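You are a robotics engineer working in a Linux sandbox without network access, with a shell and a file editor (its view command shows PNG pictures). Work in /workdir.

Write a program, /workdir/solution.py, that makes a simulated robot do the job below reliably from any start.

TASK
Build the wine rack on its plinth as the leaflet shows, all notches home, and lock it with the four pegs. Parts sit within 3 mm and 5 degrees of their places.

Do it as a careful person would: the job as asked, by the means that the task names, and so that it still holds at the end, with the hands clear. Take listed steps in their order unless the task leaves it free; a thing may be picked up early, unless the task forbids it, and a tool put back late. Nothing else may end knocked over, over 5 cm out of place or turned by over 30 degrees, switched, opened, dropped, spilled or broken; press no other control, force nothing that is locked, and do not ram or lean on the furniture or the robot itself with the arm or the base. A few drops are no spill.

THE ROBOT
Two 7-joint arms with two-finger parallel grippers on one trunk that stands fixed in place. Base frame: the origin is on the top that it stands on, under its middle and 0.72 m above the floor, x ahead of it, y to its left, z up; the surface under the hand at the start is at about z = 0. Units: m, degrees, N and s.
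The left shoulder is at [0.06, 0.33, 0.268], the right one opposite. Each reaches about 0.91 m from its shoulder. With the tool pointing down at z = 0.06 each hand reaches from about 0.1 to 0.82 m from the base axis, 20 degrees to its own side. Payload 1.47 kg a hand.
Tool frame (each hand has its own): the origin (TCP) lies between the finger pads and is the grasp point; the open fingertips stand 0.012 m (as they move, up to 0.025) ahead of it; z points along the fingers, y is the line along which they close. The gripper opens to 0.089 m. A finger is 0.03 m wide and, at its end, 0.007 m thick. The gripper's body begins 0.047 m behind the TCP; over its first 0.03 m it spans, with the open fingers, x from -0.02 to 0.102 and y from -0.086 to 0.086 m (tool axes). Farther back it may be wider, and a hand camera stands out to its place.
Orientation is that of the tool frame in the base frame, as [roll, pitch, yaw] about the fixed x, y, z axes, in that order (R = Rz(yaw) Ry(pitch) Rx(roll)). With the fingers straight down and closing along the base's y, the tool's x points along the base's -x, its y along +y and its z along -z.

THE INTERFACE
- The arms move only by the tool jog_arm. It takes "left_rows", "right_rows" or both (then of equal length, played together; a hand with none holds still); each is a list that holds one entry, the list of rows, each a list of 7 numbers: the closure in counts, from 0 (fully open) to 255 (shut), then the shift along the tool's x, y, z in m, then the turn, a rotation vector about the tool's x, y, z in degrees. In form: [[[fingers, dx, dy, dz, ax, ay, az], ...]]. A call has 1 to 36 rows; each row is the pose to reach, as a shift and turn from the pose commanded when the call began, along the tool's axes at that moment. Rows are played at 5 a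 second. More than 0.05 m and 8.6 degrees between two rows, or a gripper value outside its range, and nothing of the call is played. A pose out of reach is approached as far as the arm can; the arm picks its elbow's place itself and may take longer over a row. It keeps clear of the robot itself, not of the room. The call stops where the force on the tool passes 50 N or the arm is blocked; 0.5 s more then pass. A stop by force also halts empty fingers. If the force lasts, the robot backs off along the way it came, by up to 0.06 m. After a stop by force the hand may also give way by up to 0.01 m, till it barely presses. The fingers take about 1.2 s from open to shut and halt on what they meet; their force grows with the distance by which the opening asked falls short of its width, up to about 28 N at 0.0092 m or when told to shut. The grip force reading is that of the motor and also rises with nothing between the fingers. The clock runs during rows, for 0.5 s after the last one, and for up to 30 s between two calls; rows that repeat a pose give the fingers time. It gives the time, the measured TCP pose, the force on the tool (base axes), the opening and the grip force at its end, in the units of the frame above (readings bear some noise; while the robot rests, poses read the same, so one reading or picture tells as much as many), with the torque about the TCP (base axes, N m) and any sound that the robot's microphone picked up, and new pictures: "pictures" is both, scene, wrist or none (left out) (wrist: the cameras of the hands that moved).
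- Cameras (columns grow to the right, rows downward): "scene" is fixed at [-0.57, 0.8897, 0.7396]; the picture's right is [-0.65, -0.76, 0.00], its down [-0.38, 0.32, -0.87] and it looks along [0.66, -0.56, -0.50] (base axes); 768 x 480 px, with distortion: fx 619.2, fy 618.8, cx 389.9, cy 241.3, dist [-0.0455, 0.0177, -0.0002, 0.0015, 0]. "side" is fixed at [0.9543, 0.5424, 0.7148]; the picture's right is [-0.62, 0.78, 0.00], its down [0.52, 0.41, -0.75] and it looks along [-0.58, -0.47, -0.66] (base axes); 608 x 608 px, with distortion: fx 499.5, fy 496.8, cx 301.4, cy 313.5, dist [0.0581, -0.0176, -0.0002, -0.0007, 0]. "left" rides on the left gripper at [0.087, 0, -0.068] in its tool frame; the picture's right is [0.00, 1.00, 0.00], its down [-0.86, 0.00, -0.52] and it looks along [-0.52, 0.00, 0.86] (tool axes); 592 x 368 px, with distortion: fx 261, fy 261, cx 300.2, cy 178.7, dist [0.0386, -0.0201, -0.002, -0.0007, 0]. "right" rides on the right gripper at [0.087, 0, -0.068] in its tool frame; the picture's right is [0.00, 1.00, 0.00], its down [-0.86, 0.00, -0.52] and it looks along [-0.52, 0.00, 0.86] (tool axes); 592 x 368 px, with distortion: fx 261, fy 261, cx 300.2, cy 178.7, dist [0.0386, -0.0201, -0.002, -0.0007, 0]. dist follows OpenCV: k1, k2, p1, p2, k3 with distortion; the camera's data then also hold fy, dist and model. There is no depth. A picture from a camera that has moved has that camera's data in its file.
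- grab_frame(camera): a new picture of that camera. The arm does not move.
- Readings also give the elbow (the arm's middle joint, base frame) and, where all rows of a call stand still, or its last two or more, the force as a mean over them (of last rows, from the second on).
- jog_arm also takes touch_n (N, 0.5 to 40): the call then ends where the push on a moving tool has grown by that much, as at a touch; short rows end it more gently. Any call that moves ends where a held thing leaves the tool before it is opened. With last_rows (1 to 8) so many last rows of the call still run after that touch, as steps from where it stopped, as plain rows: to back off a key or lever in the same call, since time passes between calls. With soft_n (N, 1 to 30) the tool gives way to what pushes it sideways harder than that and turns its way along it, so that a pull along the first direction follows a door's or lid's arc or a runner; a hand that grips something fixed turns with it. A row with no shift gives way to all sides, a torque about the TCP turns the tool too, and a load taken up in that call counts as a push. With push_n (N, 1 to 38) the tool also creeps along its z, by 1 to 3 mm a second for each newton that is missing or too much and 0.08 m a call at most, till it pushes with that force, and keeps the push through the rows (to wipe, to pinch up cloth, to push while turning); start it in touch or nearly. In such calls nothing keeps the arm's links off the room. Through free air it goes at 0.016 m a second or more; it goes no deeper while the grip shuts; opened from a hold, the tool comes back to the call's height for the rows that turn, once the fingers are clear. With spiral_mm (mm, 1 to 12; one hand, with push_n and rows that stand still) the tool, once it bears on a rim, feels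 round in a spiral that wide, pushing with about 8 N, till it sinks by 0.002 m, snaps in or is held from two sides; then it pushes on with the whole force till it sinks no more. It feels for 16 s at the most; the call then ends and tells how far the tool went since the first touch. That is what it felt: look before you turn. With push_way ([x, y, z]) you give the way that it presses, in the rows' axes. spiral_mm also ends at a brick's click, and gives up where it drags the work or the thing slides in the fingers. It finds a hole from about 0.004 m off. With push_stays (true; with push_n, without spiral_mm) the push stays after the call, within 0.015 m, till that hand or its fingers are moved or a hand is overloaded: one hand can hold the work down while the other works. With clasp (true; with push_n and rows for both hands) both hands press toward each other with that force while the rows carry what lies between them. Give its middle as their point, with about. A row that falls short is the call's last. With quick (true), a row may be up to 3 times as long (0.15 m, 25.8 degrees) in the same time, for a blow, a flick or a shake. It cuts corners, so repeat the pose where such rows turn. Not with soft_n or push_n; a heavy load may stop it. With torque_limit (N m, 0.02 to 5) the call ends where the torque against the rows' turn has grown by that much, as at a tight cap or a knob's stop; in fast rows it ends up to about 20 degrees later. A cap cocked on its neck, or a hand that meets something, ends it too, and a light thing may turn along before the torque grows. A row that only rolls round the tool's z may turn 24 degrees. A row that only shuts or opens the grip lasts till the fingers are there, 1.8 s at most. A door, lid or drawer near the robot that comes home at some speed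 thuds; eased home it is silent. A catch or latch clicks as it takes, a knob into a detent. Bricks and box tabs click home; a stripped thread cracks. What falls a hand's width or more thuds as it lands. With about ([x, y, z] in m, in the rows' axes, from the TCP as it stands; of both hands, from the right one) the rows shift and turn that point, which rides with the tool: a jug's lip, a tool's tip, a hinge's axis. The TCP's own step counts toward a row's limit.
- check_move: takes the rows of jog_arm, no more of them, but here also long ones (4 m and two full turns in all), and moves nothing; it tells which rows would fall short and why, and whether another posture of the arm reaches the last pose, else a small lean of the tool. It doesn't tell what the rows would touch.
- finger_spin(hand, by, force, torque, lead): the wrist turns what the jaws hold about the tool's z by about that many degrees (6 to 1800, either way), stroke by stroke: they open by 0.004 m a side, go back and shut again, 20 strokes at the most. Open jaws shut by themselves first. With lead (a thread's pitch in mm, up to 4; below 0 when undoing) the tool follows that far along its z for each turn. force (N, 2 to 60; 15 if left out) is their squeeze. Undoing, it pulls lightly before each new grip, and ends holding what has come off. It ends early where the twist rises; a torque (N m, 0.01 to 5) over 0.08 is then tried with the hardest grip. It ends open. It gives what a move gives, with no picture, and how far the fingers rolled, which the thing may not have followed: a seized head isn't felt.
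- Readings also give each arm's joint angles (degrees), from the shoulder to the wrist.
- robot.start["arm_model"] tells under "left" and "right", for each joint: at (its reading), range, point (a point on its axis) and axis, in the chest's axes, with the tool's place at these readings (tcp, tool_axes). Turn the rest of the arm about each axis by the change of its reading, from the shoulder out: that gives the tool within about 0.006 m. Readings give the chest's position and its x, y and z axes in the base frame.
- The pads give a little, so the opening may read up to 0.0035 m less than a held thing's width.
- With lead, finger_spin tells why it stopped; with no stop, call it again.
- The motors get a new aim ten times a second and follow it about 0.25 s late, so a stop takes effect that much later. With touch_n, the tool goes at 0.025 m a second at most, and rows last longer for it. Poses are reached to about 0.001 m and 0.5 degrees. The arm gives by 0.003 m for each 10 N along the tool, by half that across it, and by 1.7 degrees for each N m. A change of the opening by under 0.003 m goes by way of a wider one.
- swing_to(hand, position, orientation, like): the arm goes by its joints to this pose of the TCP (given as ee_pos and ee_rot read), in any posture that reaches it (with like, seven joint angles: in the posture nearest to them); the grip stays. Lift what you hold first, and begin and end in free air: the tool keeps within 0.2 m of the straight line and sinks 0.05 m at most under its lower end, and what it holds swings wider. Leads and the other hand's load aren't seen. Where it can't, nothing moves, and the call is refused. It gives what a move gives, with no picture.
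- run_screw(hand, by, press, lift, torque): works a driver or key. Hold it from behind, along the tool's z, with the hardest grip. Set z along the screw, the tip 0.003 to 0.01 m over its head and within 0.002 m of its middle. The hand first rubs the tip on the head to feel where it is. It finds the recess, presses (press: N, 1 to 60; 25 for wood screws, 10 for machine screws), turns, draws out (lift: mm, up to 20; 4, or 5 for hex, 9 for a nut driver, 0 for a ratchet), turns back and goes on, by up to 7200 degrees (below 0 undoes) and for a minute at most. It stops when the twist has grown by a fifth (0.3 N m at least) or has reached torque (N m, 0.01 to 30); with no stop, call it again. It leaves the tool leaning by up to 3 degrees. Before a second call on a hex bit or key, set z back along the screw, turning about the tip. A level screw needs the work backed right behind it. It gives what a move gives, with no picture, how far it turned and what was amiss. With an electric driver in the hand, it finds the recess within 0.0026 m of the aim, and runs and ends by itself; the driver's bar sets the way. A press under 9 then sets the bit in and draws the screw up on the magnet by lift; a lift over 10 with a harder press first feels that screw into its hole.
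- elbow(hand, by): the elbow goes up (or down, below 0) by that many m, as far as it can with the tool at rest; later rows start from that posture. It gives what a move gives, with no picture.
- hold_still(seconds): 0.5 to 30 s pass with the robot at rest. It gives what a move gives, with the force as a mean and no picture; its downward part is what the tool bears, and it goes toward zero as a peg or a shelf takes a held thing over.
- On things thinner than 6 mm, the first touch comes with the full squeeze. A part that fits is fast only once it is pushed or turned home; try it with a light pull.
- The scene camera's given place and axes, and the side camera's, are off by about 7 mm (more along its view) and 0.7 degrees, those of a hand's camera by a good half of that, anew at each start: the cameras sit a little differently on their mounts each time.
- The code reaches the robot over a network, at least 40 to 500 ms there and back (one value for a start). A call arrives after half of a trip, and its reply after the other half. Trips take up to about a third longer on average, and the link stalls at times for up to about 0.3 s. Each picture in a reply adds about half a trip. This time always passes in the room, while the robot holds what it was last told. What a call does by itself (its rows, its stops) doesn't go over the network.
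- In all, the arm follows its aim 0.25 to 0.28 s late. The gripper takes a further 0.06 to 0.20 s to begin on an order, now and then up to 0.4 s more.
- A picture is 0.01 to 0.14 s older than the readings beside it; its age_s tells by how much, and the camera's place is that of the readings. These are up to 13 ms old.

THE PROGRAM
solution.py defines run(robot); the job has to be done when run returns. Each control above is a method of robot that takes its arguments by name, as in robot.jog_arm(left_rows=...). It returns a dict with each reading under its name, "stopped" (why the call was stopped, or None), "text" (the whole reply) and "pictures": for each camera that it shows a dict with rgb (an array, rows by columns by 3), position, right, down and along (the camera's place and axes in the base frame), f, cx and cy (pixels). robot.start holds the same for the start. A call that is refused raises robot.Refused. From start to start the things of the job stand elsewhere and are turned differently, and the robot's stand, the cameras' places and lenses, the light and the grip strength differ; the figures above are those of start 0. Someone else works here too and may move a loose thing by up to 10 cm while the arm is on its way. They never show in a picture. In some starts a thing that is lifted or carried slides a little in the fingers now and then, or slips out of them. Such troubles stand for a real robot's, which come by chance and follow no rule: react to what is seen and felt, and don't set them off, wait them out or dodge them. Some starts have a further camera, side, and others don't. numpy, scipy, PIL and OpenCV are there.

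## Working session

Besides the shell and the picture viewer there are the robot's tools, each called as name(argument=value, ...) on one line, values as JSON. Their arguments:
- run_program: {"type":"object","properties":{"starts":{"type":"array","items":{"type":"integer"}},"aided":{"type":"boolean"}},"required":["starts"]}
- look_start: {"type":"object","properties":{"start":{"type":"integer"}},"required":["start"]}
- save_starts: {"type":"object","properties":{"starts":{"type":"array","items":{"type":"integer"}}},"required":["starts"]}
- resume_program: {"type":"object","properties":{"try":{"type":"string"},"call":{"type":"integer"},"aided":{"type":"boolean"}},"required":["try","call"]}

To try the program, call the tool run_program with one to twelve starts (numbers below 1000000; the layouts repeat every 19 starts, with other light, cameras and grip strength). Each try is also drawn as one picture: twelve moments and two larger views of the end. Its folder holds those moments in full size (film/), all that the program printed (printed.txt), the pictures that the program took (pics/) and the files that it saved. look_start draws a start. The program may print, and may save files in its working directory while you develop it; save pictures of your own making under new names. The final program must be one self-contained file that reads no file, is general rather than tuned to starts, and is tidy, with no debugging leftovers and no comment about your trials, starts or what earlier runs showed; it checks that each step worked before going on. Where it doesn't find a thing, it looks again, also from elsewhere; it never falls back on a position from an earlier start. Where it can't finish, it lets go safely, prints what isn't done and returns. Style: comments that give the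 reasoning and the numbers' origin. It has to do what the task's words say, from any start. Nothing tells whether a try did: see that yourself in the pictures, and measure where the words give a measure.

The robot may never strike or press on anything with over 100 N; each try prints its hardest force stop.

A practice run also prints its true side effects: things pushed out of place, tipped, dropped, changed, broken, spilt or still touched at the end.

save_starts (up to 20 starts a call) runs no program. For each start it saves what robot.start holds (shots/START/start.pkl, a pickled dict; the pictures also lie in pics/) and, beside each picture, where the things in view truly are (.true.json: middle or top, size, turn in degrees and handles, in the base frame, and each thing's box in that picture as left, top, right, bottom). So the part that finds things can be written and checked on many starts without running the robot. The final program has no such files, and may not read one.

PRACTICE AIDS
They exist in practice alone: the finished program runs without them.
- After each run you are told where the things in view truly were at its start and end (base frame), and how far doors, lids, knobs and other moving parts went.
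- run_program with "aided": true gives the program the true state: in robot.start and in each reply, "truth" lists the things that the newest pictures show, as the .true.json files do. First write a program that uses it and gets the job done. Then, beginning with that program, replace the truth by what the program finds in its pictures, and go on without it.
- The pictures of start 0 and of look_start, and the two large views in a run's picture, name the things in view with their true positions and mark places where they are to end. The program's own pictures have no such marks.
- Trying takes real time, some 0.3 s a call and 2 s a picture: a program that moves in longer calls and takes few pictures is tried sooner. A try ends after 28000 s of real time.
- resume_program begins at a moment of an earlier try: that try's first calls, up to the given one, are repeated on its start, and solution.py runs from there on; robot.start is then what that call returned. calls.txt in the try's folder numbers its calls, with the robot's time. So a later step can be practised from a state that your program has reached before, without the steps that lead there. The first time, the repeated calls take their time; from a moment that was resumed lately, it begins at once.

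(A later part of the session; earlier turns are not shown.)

```bash
cd /workdir; cp -r src src_047; tail -70 runs/047_start119/log.txt | cut -c1-220; ls runs/047_start119/views | tail -30; ls runs/047_start119/cp | sort -n | tail
```

```text
1272.1 #795 == checkpoint 17 cpu 832
1272.1 #795 fit left peg (148.0 65.1 311.0 | -0.00 0.00 -60.00) [  15.5039   39.6255    0.       66.5235   65.3629  129.3402 -118.2791]
1275.0 #796    hop left [63. 60. -0. 51.  0. 70. 33.] [ 39.  50.  -0.  50.  40. 102. -32.] [-2.  0.  3.  0. -2. -1.  1.]
1277.2 #797    hop left [ 39.  50.  -0.  50.  40. 102. -32.] [ 15.  41.   0.  49.  79. 135. -97.] [-1.  0.  1. -0. -1. -0.  0.]
1278.5 #798    hop left [ 15.  41.   0.  49.  79. 135. -97.] [  16.   40.    0.   67.   65.  129. -118.] [-1. -0.  1. -0. -1. -0.  0.]
1280.0 #799    hop right [   7.  -30.    0.   50.    2.  130. -101.] [  -0.   -1.    0.   69.   33.  124. -114.] [ 1. -0. -1.  0. -0. -0. -0.]
1282.1 #800    hop right [  -0.   -1.    0.   69.   33.  124. -114.] [  -8.   29.   -0.   89.   64.  119. -127.] [ 1.  0. -1. -0.  0.  0. -0.]
1282.1 #800   watched True [  -7.6   29.    -0.8   88.6   63.6  119.2 -127.1]
1282.1 #802   measure plinth 0.654 1365 0.625 (-1.1 -0.2 0.2 | -0.02 0.02 -0.58)
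1282.1 #802   measure peg 0.820 17 0.614 (-0.3 0.0 -1.0 | 0.00 -0.09 0.00)
1282.1 #802   measure peg 0.706 49 0.658 (-0.8 -0.0 -0.6 | -0.07 -1.35 -0.02)
1282.1 #802   measure peg 0.690 48 0.633 (1.1 -0.1 0.2 | 0.01 2.01 -0.03)
1282.1 #802   in hand (-5.9 -0.0 19.4 | 179.97 -82.55 0.03) (-7.1 0.1 19.6 | 179.49 -83.12 0.46)
1282.1 #802   measure top bar 0.669 124 0.590 (0.1 0.3 -0.0 | 0.14 0.01 -0.24)
1285.7 #805   creep (0.2 0.0 25.5 | -0.02 0.01 0.15) [-0.6  0.   0.1] [ 0.03 -0.02 -0.01]
1289.5 #806   sink (-0.1 -0.1 -4.2 | -0.02 0.01 0.05) [-0.1 -0.8  0.3] [-0.01 -0.01  0.  ] False
1297.0 #810   press (0.4 0.8 0.7 | -0.07 0.32 0.46) 0.000 [-0.3 -0.5  0.8]
1299.5 #812 == checkpoint 18 cpu 833
1303.8 #815    hop left [  10.   52.    4.   51.   65.  133. -114.] [ -38.   17.    2.   96.   51.  130. -137.] [-0. -0.  0.  0. -0. -0.  0.]
1305.5 #816    hop left [ -38.   17.    2.   96.   51.  130. -137.] [ -85.  -17.   -0.  142.   37.  126. -160.] [ 4. -0. -4.  0. -0. -1.  1.]
1307.7 #818    hop left [ -81.  -17.   -4.  142.   36.  125. -159.] [ -26.   -8.   -0.  104.   19.  145. -139.] [ 1. -0. -1.  0. -0. -0.  0.]
1309.6 #819    hop left [ -26.   -8.   -0.  104.   19.  145. -139.] [  35.    2.    0.   93.   -5.  136. -127.] [-13.   0.  13.  -0.  -0.   0.   1.]
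1311.8 #820    hop left [  35.    2.    0.   93.   -5.  136. -127.] [  96.   13.    0.   82.  -29.  127. -115.] [-3.  0.  4. -0. -1.  1.  1.]
1314.8 #822    hop right [  -8.   29.   -1.   89.   64.  119. -127.] [ -10.   12.    0.   70.    0.   98. -100.] [ 1.  0. -1. -0.  0.  0.  0.]
1316.7 #823    hop left [  93.   13.    4.   82.  -30.  128. -115.] [ 97.  17.   2.  71. -40. 132. -68.] [ 1. -0. -2.  0.  0. -0. -0.]
1318.3 #824    hop left [ 97.  17.   2.  71. -40. 132. -68.] [101.  20.   0.  61. -49. 137. -21.] [-0.  0.  0. -0. -0.  0. -0.]
1320.4 #825    hop left [101.  20.   0.  61. -49. 137. -21.] [101.  16.   0.  79. -47. 125.  43.] [ 2. -0. -2.  0.  0. -0. -0.]
1321.3 #826    hop left [101.  16.   0.  79. -47. 125.  43.] [100.  15.   0.  89. -44. 118.  50.] [ 1.  0. -2.  0.  0. -0. -0.]
1323.7 #828    hop left [102.  15.  -2.  89. -44. 118.  50.] [102.  19.   0.  67. -53. 132.  34.] [ 1.  0. -1. -0.  0. -0. -0.]
1325.4 #829    hop left [102.  19.   0.  67. -53. 132.  34.] [ 59.  22.   0.  64. -19. 132.  15.] [ 0.  0. -0. -0.  0. -0.  0.]
1327.0 #830    hop left [ 59.  22.   0.  64. -19. 132.  15.] [ 15.  26.   0.  60.  15. 133.  -4.] [-0.  0.  0. -0. -0.  0. -0.]
1328.6 #831    hop left [ 15.  26.   0.  60.  15. 133.  -4.] [-26.  28.  -0.  67.  42. 124. -36.] [-0. -0.  0.  0.  0. -0. -0.]
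1328.6 #832   measure plinth 0.626 404 0.618 (0.3 -0.0 0.0 | -0.00 0.00 0.59)
1328.6 #832   measure rail 0.766 610 0.705 (0.1 0.9 -0.5 | -0.00 0.00 -0.54)
1328.6 #832   measure rail 0.779 546 0.753 (-1.6 1.1 -0.4 | -0.00 0.00 -0.51)
1328.6 #832 lean 4 top bar at (0.361, -0.009, 0.278) [-2.4067 -0.7425 -0.    ]
1328.6 #832 nudge left [-2.4067 -0.7425 -0.    ] (0.0 0.0 32.1 | 180.00 0.00 0.00) 0.030
1332.4 #834    hop left [-26.  28.   0.  68.  42. 124. -36.] [ 11.  12.   0.  83.  21. 105. -84.] [-2.  0.  2. -0. -0. -0.  0.]
1334.0 #835    hop left [ 11.  12.   0.  83.  21. 105. -84.] [  48.   -4.    0.   99.   -0.   86. -132.] [-2.  0.  2. -0.  0.  0. -0.]
1334.0 #836   measure top bar 0.598 40 0.347 (-0.4 -0.8 -0.0 | 0.00 -0.00 -0.60)
1335.2 #838   measure top bar 0.668 80 0.534 (-0.1 0.3 -0.1 | -0.00 0.00 -0.41)
1338.7 #840   down None (0.1 0.1 -0.4 | -0.10 -0.30 -0.02) [ 0.1 -0.2 -0.5]
1340.3 #841   shut 0.014 27.600 (0.1 0.1 -0.4 | -0.10 -0.30 -0.02) [ 0.3  0.2 -0.3]
1340.3 #841   nudging (147.3 1.0 293.4 | -180.00 0.30 -91.00) (148.1 -2.0 293.4 | 179.90 0.30 -90.98)
   #842 TRUE plinth [363 140] (-0.5,+0.0) (+0.0,-0.5) (-0.5,-1.0) -- (-0.5,-1.0) -- (-0.5,-1.0)
1341.6 #842   nudged (147.9 -0.2 293.6 | 179.90 0.20 -90.88) [-1.6 -1.2  0.5] None
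1349.2 #847    hop left [  46.   -5.    3.  102.    0.   83. -133.] [  18.    1.    1.   94.   16.   99. -104.] [ 12.  -0. -13.   0.   0.   0.  -0.]
1350.9 #848    hop left [  18.    1.    1.   94.   16.   99. -104.] [-10.   8.  -0.  86.  31. 114. -76.] [ 1. -0. -2.  0.  0. -0. -0.]
1352.2 #849    hop left [-10.   8.  -0.  86.  31. 114. -76.] [-38.  12.  -0.  93.  45. 117. -54.] [ 1.  0. -1.  0.  0.  0. -0.]
1356.9 #851    hop left [-37.  12.  -1.  94.  45. 117. -54.] [  9.  -5.  -1. 101.  29. 113. -82.] [-1.  0.  1. -0. -0.  0. -0.]
1358.6 #852    hop left [  9.  -5.  -1. 101.  29. 113. -82.] [  55.  -22.   -1.  108.   13.  108. -111.] [-1. -0.  1.  0.  0.  0. -0.]
1360.2 #853    hop left [  55.  -22.   -1.  108.   13.  108. -111.] [ 101.  -39.   -0.  114.   -3.  103. -139.] [-1. -0.  1.  0.  0. -0. -1.]
1361.9 #854    hop left [ 101.  -39.   -0.  114.   -3.  103. -139.] [ 147.  -56.    0.  121.  -19.   98. -167.] [-0. -0.  0.  0.  0. -0. -0.]
1363.3 #855    hop left [ 147.  -56.    0.  121.  -19.   98. -167.] [ 148.  -28.    0.  141.  -33.  129. -159.] [-3. -0.  2.  0.  0. -1. -1.]
1365.7 #857    hop right [  -9.   12.   -1.   70.    0.   98. -100.] [ -10.   12.    0.   70.    0.   98. -100.] [ 1.  0. -1. -0.  0.  0.  0.]
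1368.9 #858    hop left [ 145.  -28.    2.  141.  -33.  128. -160.] [ 131.  -35.    2.  135.  -23.  121. -109.] [-3. -0.  2.  0.  0. -1. -1.]
1370.6 #859    hop left [ 131.  -35.    2.  135.  -23.  121. -109.] [117. -42.   1. 130. -12. 114. -59.] [-3. -0.  2.  0.  1. -0. -2.]
1372.4 #860    hop left [117. -42.   1. 130. -12. 114. -59.] [103. -50.   1. 125.  -2. 108.  -9.] [-3. -0.  1.  0.  1. -0. -2.]
1374.1 #861    hop left [103. -50.   1. 125.  -2. 108.  -9.] [ 88. -57.   0. 119.   9. 101.  41.] [-4. -0.  1. -0.  2.  1. -2.]
1376.3 #862    hop left [ 88. -57.   0. 119.   9. 101.  41.] [100.  16.   0.  88. -44. 118.  50.] [-4.  0.  5. -0. -1.  1.  1.]
1378.7 #864    hop left [ 96.  16.   5.  88. -45. 119.  50.] [ 96. -10.   0.  90. -45. 100.  50.] [ 0.  0. -0. -0. -0.  0. -0.]
1380.7 #865    hop left [ 96. -10.   0.  90. -45. 100.  50.] [ 35.   9.   0.  79.  -1. 112.   7.] [ 2. -0. -2.  0.  0. -0. -0.]
1383.4 #866    hop left [ 35.   9.   0.  79.  -1. 112.   7.] [-27.  27.  -0.  68.  42. 123. -37.] [ 0. -0.  0.  0. -0. -0. -0.]
1383.4 #867   measure plinth 0.602 381 0.579 (-0.0 -0.0 0.0 | 0.00 -0.00 0.04)
1383.4 #867   measure rail 0.769 604 0.729 (0.3 0.4 -0.3 | -0.00 0.00 -0.18)
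1383.4 #867   measure rail 0.774 551 0.728 (-1.7 0.3 -0.3 | 0.00 0.00 -0.27)
1383.4 #867 lean 4 top bar at (0.361, -0.009, 0.278) [-0.9398 -0.6563 -0.    ]
1383.4 #867 == checkpoint 18 cpu 842
1386.2 #868    hop left [-27.  27.   0.  68.  42. 123. -37.] [-10.  12.   0.  45.   0. 123. -37.] [-0. -0.  0.  1. -0. -0. -0.]
1387.0 #869    hop right [  -9.   12.   -1.   70.    0.   98. -100.] [ -10.   12.    0.   70.    0.   98. -100.] [ 1.  0. -1. -0.  0.  0.  0.]
662.pkl
664.pkl
677.pkl
682.pkl
684.pkl
695.pkl
696.pkl
715.pkl
716.pkl
734.pkl
735.pkl
767.pkl
769.pkl
771.pkl
774.pkl
783.pkl
789.pkl
791.pkl
801.pkl
802.pkl
817.pkl
821.pkl
827.pkl
832.pkl
836.pkl
838.pkl
850.pkl
856.pkl
863.pkl
867.pkl
668.pkl
677.pkl
688.pkl
752.pkl
757.pkl
774.pkl
783.pkl
795.pkl
812.pkl
867.pkl
```

```bash
cd /workdir; cat src/85_build.py src/90_run.py src/80_work.py
```

```text
# ---------------------------------------------------------------- the job

ON_TABLE = play(3, 3, 0.01, 0.01, 0.01, 0.5)  # the plinth; a tilt of 0.2 degrees in its fit would hide 1 mm of lean
SIDEWAYS = play(3, 3, 1, 0.01, 0.01, 0.5)  # a built part, which stays level


class Builder(Worker):
    """Works through the leaflet one step at a time, each chosen from how things stand."""

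    def __init__(self, robot):
        super().__init__(robot)
        self.peg_spots = []  # where a peg can still be taken when the rack stands

    def loose(self, shape):
        return [body for body in self.lying_about() if body.shape is shape and body.base is None]

    def targets(self, places):
        """The poses in which a part may be let go at some places, and from how high it comes."""
        turns = range(0, 360, 30) if places[0].shape is PEG else (0, 180)
        poses = [shift(z=p.release) @ self.plinth.pose @ p.slot @ turn(Z, a) for p in places for a in turns]
        return poses, places[0].entry - places[0].release + HOVER

    @contextlib.contextmanager
    def finished(self):
        """Plans in the room as it will be when only the pegs are left."""
        bodies = self.bodies
        self.bodies = [b for b in bodies if b.shape not in LAYERS]
        self.bodies += [Body(p.shape, self.plinth.pose @ p.slot, self.plinth) for p in PLACES if p.shape is not PEG]
        try:
            yield
        finally:
            self.bodies = bodies

    def test_of_spots(self, shape):
        """A test of whether a thing that waits at some pose can be brought from there to its place."""
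        places = [p for p in PLACES if p.shape is shape and p.number not in self.built]
        targets = self.targets([p for p in places if p.layer == places[0].layer])
        room = self.finished if shape is PEG else contextlib.nullcontext
        body, grips, tried = Body(shape, stance(shape)), [], set()
        with room():
            for grip, hand in itertools.product(grips_for(body), HANDS):
                key = hand, grip.after.round(4).tobytes()
                if firm(shape, grip.after) and key not in tried and len(grips) < 10:
                    if all(h != hand or apart(g.after, grip.after)[1] > 5 for h, g in grips):
                        tried.add(key)
                        grips += [(hand, grip)] * bool(self.best_put(hand, (body, inverse(grip.after)), *targets))

        def useful(where):
            body.pose = where
            with room():
                return any(self.plan_pick(hand, body, grip) for hand, grip in grips)
        return useful

    def plan_relay(self, bodies):
        """A pick with which one of the things can be put where it is easier to get, or None."""
        ways = [(body, grips_for, True) for body in bodies if body in self.caught and body.shape is not PEG]
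        ways += [(body, grips_for, False) for body in bodies]
        ways += [(body, odd_peg_grips, False) for body in bodies if body.shape is PEG]
        for body, grips_of, levered in ways:
            picks = []
            for hand, _, grip in self.picks([body], grips_of):
                fit_for = body.shape is not PEG or from_above(PEG, grip.after)
                if fit_for and all(p.hand != hand or apart(p.grip.before, grip.before)[1] > 25 for p in picks):
                    picks += filter(None, [self.plan_pick(hand, body, grip, levered)])
                    if len(picks) > 4:
                        break
            holds = [(pick.hand, inverse(pick.grip.after)) for pick in picks]
            upright = [hold for hold in holds if from_above(body.shape, inverse(hold[1]))]
            upright.sort(key=lambda hold: round(laid(body.shape, stance(body.shape), hold[1])[2, 3] / 0.004))
            wait = upright and self.plan_wait(body, upright, self.test_of_spots(body.shape))
            for pick, (hand, in_hand) in zip(picks, holds):
                if in_hand is wait[1] if wait else body.shape is not PEG and self.plan_handover(hand, (body, in_hand)):
                    return pick
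        return None

    def walled_in(self):
        """The pegs that the finished rack would keep the hands from."""
        pegs = []
        with self.finished():
            for peg in self.loose(PEG):
                if not any(apart(peg.pose, spot)[0] < 0.003 for spot in self.peg_spots):
                    if any(self.plan_pick(*option) for option in self.picks([peg]) if firm(PEG, option[2].after)):
                        self.peg_spots.append(peg.pose)
                    else:
                        pegs.append(peg)
        return pegs

    def deliver(self, hand):
        """Builds in what a hand holds or, if that can't be done now or with this grip, puts it down."""
        (body, in_hand), places = self.held[hand], self.open_places()
        if body.shape is places[0].shape and firm(body.shape, inverse(in_hand)):
            puts = itertools.islice(self.puts(hand, self.held[hand], *self.targets(places)), 10)
            options = [(min(places, key=lambda p: apart(self.plinth.pose @ p.slot, put.target)[0]), put)
                       for put in puts]
            watched = (option for option in options if any(True for _ in self.watching(hand, *option)))
            if options:
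                return self.fit_in(hand, *next(watched, options[0]))
        upright = [(hand, in_hand)] * int(from_above(body.shape, inverse(in_hand)))
        wait = upright and self.plan_wait(body, upright, self.test_of_spots(body.shape))
        handover = not wait and body.shape is not PEG and self.plan_handover(hand, self.held[hand])
        if handover:
            return self.hand_over(hand, *handover)
        wait = wait or self.plan_wait(body, [(hand, in_hand)], lambda where: True)
        if wait is None:
            self.shunned = []
            raise Trouble("no place to put the %s down" % body.shape.name)
        return self.set_down(hand, *wait[2:])

    def in_the_way(self):
        """The loose things that have tumbled, and so may bear on others, or that lie on the plinth or the rack."""
        local = {body: apply(inverse(self.plinth.pose) @ body.pose, body.shape.balls[:, :3])
                 for shape in PARTS for body in self.loose(shape)}
        return [body for body, points in local.items()
                if tumbled(body) or (abs(points[:, :2]) < PLINTH.high[:2]).all(1).any()]

    def advance(self):
        """Does the next thing that needs doing."""
        if self.lost:
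            return self.search()
        for hand in HANDS:
            if self.held[hand]:
                return self.deliver(hand)
        places = self.open_places()
        due, in_the_way = self.loose(places[0].shape), self.in_the_way()
        pick = self.plan_move([body for body in due if body in in_the_way], *self.targets(places))
        pick = pick or self.plan_relay(in_the_way) or places[0].shape is not PEG and self.plan_relay(self.walled_in())
        pick = pick or self.plan_move(due, *self.targets(places)) or self.plan_relay(due)
        if not pick:
            if not self.shunned:  # with no posture ruled out, the things may not be where they are thought to be
                for body in due:
                    self.lose(body)
                self.lost += [Body(places[0].shape, self.plinth.pose)] * (not due)
            self.shunned = []
            raise Trouble("no way to bring a %s to its place" % places[0].shape.name)
        return self.take(pick)

    def build(self):
        """Goes on till all is built, or till one part has met with 10 setbacks or taken 30 steps.

        A search in vain counts as four setbacks, since it has covered the whole bench three times."""
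        most = steps = setbacks = 0
        while len(self.built) < len(PLACES):
            searching = bool(self.lost)
            try:
                self.advance()
            except Trouble as trouble:
                setbacks += 4 if searching else 1
                if setbacks >= 10:
                    raise
                print("Setback:", trouble)
            steps += 1
            if len(self.built) > most:
                most, steps, setbacks, self.shunned = len(self.built), 0, 0, []
            if steps >= 30:
                raise Trouble("no headway")

    def look_round(self, aside):
        """Views of the whole rack from each side that a hand gets to, some degrees `aside` from square on."""
        self.open_up()
        self.views = []
        for side in range(0, 360, 90):
            headings = [yaw_of(self.plinth.pose) + side + aside * share for share in (1, 0.5, -1, -0.5, 1.5, -1.5)]
            self.look_at(apply(self.plinth.pose, 0.18 * Z), 0.44, tilts=(58, 48, 68), skip=self.built.values(),
                         headings=headings)
        return self.views

    def lean(self, views):
        """How far each top bar sits to the side of its place over the plinth, as a shift in the base's axes.

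        Plinth and top are fitted in the same views. A single one takes an error of height for a shift; those from
        several sides cancel it. The pale top rails show better than the dark bars, and hold these to 0.3 mm."""
        self.plinth.pose = self.prior(self.plinth)[0]
        seen, moves = [len(views) > 1, self.measure(self.plinth, views, ON_TABLE, alone=True)], []
        for rail in [self.built[place.number] for place in PLACES if place.layer == len(LAYERS) - 2]:
            planned = rail.pose
            seen.append(self.measure(rail, views, SIDEWAYS))
            moves.append(rail.pose @ inverse(planned))
            rail.pose = planned
        if not all(seen):
            raise Trouble("the rack is not seen well enough to tell whether it stands square")
        return {bar: (np.mean([apply(move, bar.middle) for move in moves], 0) - bar.middle) * (1, 1, 0)
                for bar in self.all(BAR)}

    def nudge(self, bar, off):
        """Takes hold of a built top bar that is `off` its place and slides it back, with the layers under it."""
        planned, level = bar.pose, [grip for grip in board_grips(BAR, True) if np.allclose(grip.before, grip.after)]
        for hand, _, grip in self.picks([bar], lambda _: level):
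            approach = self.plan_approach(hand, planned @ grip.before, grip.gap)
            if approach is not None:
                break
        else:
            raise Trouble("no way to take hold of the %s" % bar)
        self.note("nudge", hand, off * 1000, grip.after, grip.gap)
        self.ready(hand, grip.gap)
        self.go(hand, approach[-1], then=approach)
        try:
            bar.pose = shift(*off) @ planned
            with self.attempt(hand, approach[0]):
                self.grasp(hand, bar, grip, SHIFTED)
            way = -off - 0.0006 * unit(off)  # the bar first crosses its own notches' play
            target = shift(*way) @ bar.pose @ inverse(self.held[hand][1])
        finally:
            bar.pose, self.held[hand] = planned, None  # it stays a part of the rack
        self.note("  nudging", inverse(self.plinth.pose) @ target, inverse(self.plinth.pose) @ self.tool(hand))
        self.line(hand, target, pace=0.001, touch_n=6)  # the upper layers weigh about 9 N and slide with half that
        self.note("  nudged", inverse(self.plinth.pose) @ self.tool(hand), self.force(hand), self.last["stopped"])
        self.step(hand, gap=grip.gap, rest=1)
        self.step(hand, shift(z=-0.06), pace=0.015)

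    def square_up(self):
        """Brings the top of the rack over the plinth, one end at a time, till the pictures show it there.

        Each joint has 0.3 mm of play either way and the grooves more, and every part that is fitted drags the ones
        under it a little. Over seven layers that can add up to the 3 mm by which a part may be off. The pictures are
        good to 1 mm, so that is the aim at first, and 2 mm will do in the end."""
        for aside, limit in zip((30, -30) * 3, np.linspace(0.001, 0.002, 6)):
            try:
                bar, off = max(self.lean(self.look_round(aside)).items(), key=lambda item: np.linalg.norm(item[1]))
                self.note("lean", len(self.views), bar, off * 1000)
                if np.linalg.norm(off) < limit:
                    return
                self.nudge(bar, off)
            except Trouble as trouble:
                print("Setback:", trouble)
        raise Trouble("the rack's top may still be to the side of its place")

    def let_go(self, hand):
        """Puts down what a hand holds: on a free place if there is a way to one, else where it is, by feel."""
        wait = self.plan_wait(self.held[hand][0], [(hand, self.held[hand][1])], lambda where: True)
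        if wait:
            with contextlib.suppress(Trouble):
                self.set_down(hand, *wait[2:])
        if self.held[hand]:
            self.slide(hand, -self.tool(hand)[2, 3] * Z, pace=0.012, touch_n=4)
            self.release(hand, self.gap(hand) + 0.01)

    def finish(self):
        """Leaves both hands empty and well clear of the rack, and tells what isn't done."""
        self.shunned = []
        for hand in HANDS:
            with contextlib.suppress(Trouble):
                if self.held[hand]:
                    self.let_go(hand)
                if self.built:
                    self.retire(hand, np.c_[apply(self.plinth.pose, [(x, 0, 0.17) for x in (-0.08, 0.08)]), (0.2, 0.2)])
        missing = collections.Counter(place.shape.name for place in PLACES if place.number not in self.built)
        if missing:
            print("Not built in:", ", ".join("%d x %s" % (count, name) for name, count in missing.items()))
        else:
            print("The rack is built and pegged.")


def run(robot):
    builder = Builder(robot)
    try:
        builder.survey()
        builder.build()
        builder.square_up()
    except Trouble as trouble:
        print("Stopped:", trouble)
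    finally:
        builder.finish()


# ---------------------------------------------------------------- taking and putting

IN_PADS = play(4, 0.3, 4, 0.4, 3, 0.4)  # in the tool's axes: a thing may slide and turn between the pads, no more
BY_LUG = play(2, 1, 4, 4, 2, 2)  # a part that is held by a lug droops by some degrees, as the pads give
SHIFTED = play(1, 1, 0.4, 0.1, 0.1, 0.3)  # the plinth, which is loose


class Worker(Planner):
    """Takes things and puts them down or into the rack, checking each step."""

    def sagged(self, hand):
        """Poses to which a thing in a hand may have slid down or swung between the pads, about where they grip it."""
        if not self.held[hand]:
            return []
        body, in_hand = self.held[hand]
        if body.shape is PEG:
            head = self.tool(hand) @ shift(*apply(in_hand, 0.006 * Z))
            return [head @ turn(Y, angle) @ inverse(head) @ body.pose for angle in sorted(range(-24, 25, 6), key=abs)]
        face = np.array(list(itertools.product(np.linspace(-PAD, PAD, 11), [0],
                                               tip_ahead(THICK) - np.linspace(0, 0.03, 11))))
< truncated lines 287-301 >
...lf.held[hand] = body, inverse(view.tool) @ body.pose
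        return apart(in_hand, self.held[hand][1])[1] < 8

    def grasp(self, hand, body, grip, weights):
        """Comes in on a thing in stages, looking at it before each, and shuts the fingers on it."""
        self.views, giver = [], other(hand)
        for distances, options in (((0.05,), {"pace": 0.015}), ((0.018, 0), {"pace": 0.005, "touch_n": 5})):
            self.look(hand)
            if self.measure(body, self.views, weights, 9, self.sagged(giver)) is False:
                raise Trouble("the %s is not where it was" % body)
            if self.held[giver]:
                self.held[giver] = body, inverse(self.tool(giver)) @ body.pose
            at = body.pose @ grip.before
            stopped = self.creep(hand, at, -at[:3, 2], distances, **options)
        self.note("  down", stopped, inverse(at) @ self.tool(hand), self.force(hand))
        if apart(at, self.tool(hand))[0] > 0.003:
            if "force" in (stopped or ""):  # the other hand, or this one the other way round, would fare no better
                self.shunned += [(h, q) for h in HANDS for a in (0, 180)
                                 for q in self.arms[h].postures(at @ turn(Z, a))]
            raise Trouble("the fingers did not get to the %s: %s" % (body, stopped))
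        self.step(hand, gap=0, rest=1)
        miss = untwist(inverse(at) @ self.tool(hand))
        self.note("  shut", self.gap(hand), self.last[hand + "_grip_force"], twist(miss), self.force(hand))
        if abs(self.gap(hand) - grip.width) > 0.005:
            self.step(hand, gap=grip.gap, rest=1)
            raise Trouble("the fingers did not shut on the %s" % body)
        # The pads bring the thing into their middle plane; within that plane it stays where it was.
        self.held[hand], self.views = (body, inverse(grip.after @ twist(miss * (1, 0, 1, 0, 1, 0)))), []

    def ready(self, hand, gap):
        """Gives an empty hand an opening, where there is room for that."""
        self.withdraw(hand)
        if abs(self.gap(hand) - gap) > 0.002:
            self.step(hand, gap=gap)

    def take(self, pick):
        hand, body, grip = pick[:3]
        self.note("take", hand, body, grip.cost, grip.before, grip.gap, body.pose)
        self.ready(hand, grip.gap)
        self.go(hand, pick.approach[0], then=[*pick.approach, *pick.lift])
        try:
            self.grasp(hand, body, grip, resting(body))
        except Trouble:
            self.shunned.append((hand, pick.approach[-1]))
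            if "out of reach" not in self.last["text"]:  # else the hand has only stopped short
                self.lose(body)
            raise
        self.lift(pick)

    def hand_over(self, hand, out, grip, approach):
        """Holds a part out, has the other hand take it, and backs off."""
        body, taker = self.held[hand][0], other(hand)
        self.note("hand over", hand, out[0], approach[0], grip.after)
        self.ready(taker, grip.gap)
        self.go(hand, out[0], then=out)
        if by_lug(body.shape, self.held[hand][1]) and not self.still_held(hand):
            raise Trouble("the %s has swung in the fingers" % body.shape.name)
        self.go(taker, approach[0], yields=False)
        try:
            self.grasp(taker, body, grip, play(4, 4, 4, 4, 3, 3))
        except Trouble:
            self.shunned.append((taker, approach[0]))
            self.line(taker, self.arms[taker].forward(approach[0])[0], pace=0.015)
            raise
        self.held[hand] = None
        self.step(hand, gap=self.gap(hand) + 0.008, rest=1)
        self.note("  given", self.force(hand), self.force(taker), self.torque(taker))
        self.step(hand, shift(z=-0.09), pace=0.015)

    def lift(self, pick):
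        """Lifts by feel. No part weighs over 2 N, so 10 N of pull or a strong torque at the top means it is caught.

        It is then put back, to be levered off with about 20 N by the end that has more room, or else by the other."""
        hand, body, start = pick.hand, pick.body, self.tool(pick.hand)
        freeing = self.caught.pop(body, None) is not None
        for move in pick.moves:
            stopped = self.line(hand, move @ start, pace=0.005, touch_n=22 if freeing else 10)
            self.note("  lift", stopped, self.gap(hand), self.force(hand), self.torque(hand) @ body.pose[:3, 1])
            if stopped not in (None, "out of reach"):
                break
        else:
            if freeing or abs(self.torque(hand) @ body.pose[:3, 1]) < 0.35:
                return
        self.line(hand, start, pace=0.005, touch_n=25)
        self.release(hand, pick.grip.gap)
        self.lose(body)
        points = body.shape.balls[:, :3]
        room = self.gaps(apply(body.pose, points)[:, None], np.zeros(1), [self.bench])
        end = np.sign(-pick.grip.after[0, 3] if freeing else points[:, 0] @ room)
        self.caught[body] = apply(body.pose, end * body.shape.high[0] * X)
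        raise Trouble("the %s is caught on something" % body)

    def find_in_hand(self, hand, views):
        """Notes how a hand holds its load. The fit begins with the first view alone, the farthest: in a near one, a
        slide takes the edges out of its reach."""
        body, in_hand = self.held[hand]
        weights, guesses = about(BY_LUG if by_lug(body.shape, in_hand) else IN_PADS, in_hand), self.sagged(hand)
        if body.shape is PEG:  # in one view, a wrong guess at so thin a thing may fit a pattern behind it
            self.measure(body, views[:1], weights, 12)
            self.measure(body, views, weights, 9, guesses)
            seen = self.measure(body, views, weights, 5) is not False  # the fingers may hide it
        else:
            self.measure(body, views[:1], weights, 12, guesses)
            seen = self.measure(body, views, weights, 5) or self.measure(body, views, weights, 9, guesses)
        if not seen:
            raise Trouble("the %s is not seen in the hand" % body.shape.name)
        self.held[hand] = body, inverse(views[-1].tool) @ body.pose
        self.note("  in hand", in_hand, self.held[hand][1])

    def align(self, hand, place, slot, watched):
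        """Measures the held thing and its seat in the same pictures, so that the cameras' errors drop out."""
        views = [self.look(other(hand))] if watched else []
        views.append(self.look(hand))
        if self.measure(self.plinth, views, SHIFTED) is False:
            self.lose(self.plinth)
            raise Trouble("the rack is not where it was")
        if watched or place.shape is not PEG:  # a peg's own hand sees too little of it
            self.find_in_hand(hand, views)
        return self.seat(place, slot, views)

    def seat(self, place, slot, views):
        """Where a thing has to go: the plinth's groove, the notches of the two parts under it, or a bar's hole."""
        seat = self.plinth.pose @ slot
        offsets = []
        for number in [p.number for p in PLACES if p.layer == place.layer - 1]:
            part = self.built[number]
            planned = part.pose
            span = RAIL_SPAN if part.shape is RAIL else SIDE_SPAN
            notch = min(((s * span, 0, part.shape.high[2]) for s in (-1, 1)),
                        key=lambda n: np.linalg.norm(apply(planned, n) - seat[:3, 3]))
            if place.shape is not PEG or np.linalg.norm(apply(planned, notch) - seat[:3, 3]) < 0.03:
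                self.measure(part, views, SEATED, 4)
                offsets.append([apply(inverse(seat) @ where, notch) for where in (planned, part.pose)])
                part.pose = planned
        if not offsets:
            return seat
        planned, found = np.moveaxis(offsets, 1, 0)
        yaw = math.degrees(np.ptp(planned[:, 0]) and np.diff(found[:, 1])[0] / np.diff(planned[:, 0])[0])
        return seat @ flat(*(found - planned).mean(0), yaw)

    def release(self, hand, gap, leave=True):
        body, in_hand = self.held[hand]
        body.pose, self.held[hand], self.views = self.tool(hand) @ in_hand, None, []
        self.step(hand, gap=gap, rest=1)
        if leave:
            self.step(hand, shift(z=-0.06), pace=0.015)

    def height(self, hand, seat):
        return (self.tool(hand) @ self.held[hand][1])[2, 3] - seat[2, 3]

    def log(self, tag, hand, seat, *more):
        self.note("  " + tag, inverse(seat) @ self.tool(hand) @ self.held[hand][1], self.force(hand), self.torque(hand), *more)

    def sink(self, hand, seat):
        """Lowers what the hand holds till it bears on something. Returns whether it is then home."""
        way = self.tool(hand)[:3, :3].T @ Z * -(self.height(hand, seat) + 0.005)
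        self.step(hand, pose(way), pace=0.002, touch_n=7)
        self.log("sink", hand, seat, bool(self.last["stopped"]))
        return self.height(hand, seat) < HOME

    def wiggle(self, hand, seat, radius):
        """Pushes down lightly and moves the thing about in a small loop, till the notches' lead-ins take it."""
        to_tool = inverse(self.tool(hand))
        centre = shift(z=self.height(hand, seat)) @ seat @ inverse(self.held[hand][1])
        loop = [shift(radius * cosd(a), radius * sind(a)) for a in range(0, 361, 45)] + [np.eye(4)] * 3
        self.jog(hand, [untwist(to_tool @ move @ centre) for move in loop], push_n=4,
                 push_way=(-to_tool[:3, 2]).tolist())
        self.log("wiggle", hand, seat, self.last["stopped"])

    def insert(self, hand, place, seat):
        """Lowers what the hand holds onto its seat and feels about there. Returns whether it went home.

        A peg's tip finds its hole from 1.5 mm off. Dragged over the bar it would stick and swing the peg between
        the pads, so it is lifted from try to try, first to the two sides toward which it can swing."""
        at, over = seat @ inverse(self.held[hand][1]), place.entry - place.release
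        self.creep(hand, at, Z, over + np.array([0.014, 0.007, 0.002]), pace=0.006)
        self.log("creep", hand, seat)
        for attempt, angle in enumerate((90, 270, 30, 210, 150, 330)[:6 if place.shape is PEG else 2]):
            if self.sink(hand, seat):
                return True
            if place.shape is PEG and self.height(hand, seat) > over - 0.003:
                aside = apply(turn(Z, angle), 0.0022 * unit(at[:3, 1] * (1, 1, 0)))
                self.creep(hand, shift(*aside) @ at, Z, over + np.array([0.005, 0.002]), pace=0.006)
            else:
                self.wiggle(hand, seat, 0.0018 if attempt else 0.001)
        return self.sink(hand, seat)

    def watching(self, hand, place, put):
        """Up to four postures from which the other hand can watch a put: a part's two ends, or a peg's shaft."""
        body, in_hand = self.held[hand]
        end = 0 if body.shape is PEG else body.shape.high[0] - 0.02
        points = apply(put.target, [(x, 0, place.entry + 0.02 if end else -0.01) for x in (-end, end)])
        return itertools.islice(self.lookouts(hand, points, (put.target @ inverse(in_hand))[:3, 1], put.postures), 4)

    def stand_by(self, hand, place, put):
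        """Takes the other hand to where it watches a put. Returns whether it got there."""
        for q in self.watching(hand, place, put):
            with contextlib.suppress(Blocked):
                self.go(other(hand), q, yields=False)
                return True
        return False

    def fit_in(self, hand, place, put):
        body = self.held[hand][0]
        slot = inverse(self.plinth.pose) @ put.target
        self.note("fit", hand, place.shape.name, slot, put.postures[0])
        self.go(hand, put.postures[0], then=put.postures)
        watched = self.stand_by(hand, place, put)
        self.note("  watched", watched, self.joints(other(hand)))
        with self.attempt(hand, put.postures[0]):
            for _ in range(3):
                seat = self.align(hand, place, slot, watched)
                if self.insert(hand, place, seat):
                    break
                self.slide(hand, (place.entry - place.release + HOVER - self.height(hand, seat)) * Z, pace=0.008)
            else:
                self.lose(self.plinth)  # so that the rack gets a good look
                raise Trouble("the %s does not go in" % body.shape.name)
        self.release(hand, put.gap, leave=body.shape is not PEG)
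        self.build_in(body, place.number, shift(z=-place.release) @ slot)
        if body.shape is not PEG or not self.press(hand, body):
            views = [self.look(h) for h in HANDS if watched or h == hand]
            self.measure(self.plinth, views, SHIFTED)
            self.check(place.number, views)

    def press(self, hand, peg):
        """Pushes a peg home with the lower edge of the shut fingers, 3 mm past the middle of its head.

        They aim 6 mm too deep, which gives 5 to 10 N. Returns whether the head stopped them at the right height."""
        tool = self.tool(hand)
        edge = np.array([-math.copysign(PAD, tool[2, 0]), 0, tip_ahead(0)])
        over = apply(peg.pose, PEG_HEAD * Z) + 0.003 * tool[:3, 2] * (1, 1, 0)
        at = pose(over - tool[:3, :3] @ edge, tool[:3, :3])
        clear = at[2, 3] - tool[2, 3] + 0.022  # over the head, should it have stayed where it was let go
        self.slide(hand, clear * Z, pace=0.01)
        self.line(hand, shift(z=0.022) @ at, gap=0, pace=0.002, rest=2)
        self.line(hand, shift(z=-0.006) @ at, pace=0.002, touch_n=10)
        self.note("  press", inverse(at) @ self.tool(hand), (self.tool(hand) - at)[2, 3], self.force(hand))
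        if self.tool(hand)[2, 3] - at[2, 3] > HOME:  # a tight one gets up to 25 N
            self.line(hand, shift(z=-0.008) @ at, pace=0.002, touch_n=15)
        home = abs(self.tool(hand)[2, 3] - at[2, 3]) < HOME + 0.0005
        self.slide(hand, 0.02 * Z, pace=0.01)
        self.step(hand, shift(z=-0.05), gap=0.03, pace=0.015)
        return home

    def check(self, number, views):
        """Makes sure that a built part is home at both ends."""
        body = self.built[number]
        planned = body.pose
        if not self.measure(body, views, IN_RACK, 12) or off_home(body, planned) > HOME:
            self.take_out(number)
            raise Trouble("the %s is not home" % body)
        body.pose = planned

    def set_down(self, hand, where, put):
        """Lowers what the hand holds to rest at `where`, by feel, and looks at how it came to rest."""
        body = self.held[hand][0]
        self.note("set down", hand, body.shape.name, put.target)
        self.go(hand, put.postures[0], then=put.postures)
        at = put.target @ inverse(self.held[hand][1])
        self.creep(hand, at, Z, (0.02, -0.002), pace=0.004, touch_n=3)
        self.log("down", hand, put.target, self.last["stopped"])
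        self.release(hand, put.gap)
        body.pose = where
        if self.measure(body, [self.look(hand)], resting(body), 12) is False:
            self.lose(body)
            raise Trouble("the %s is not where it was put" % body)
```

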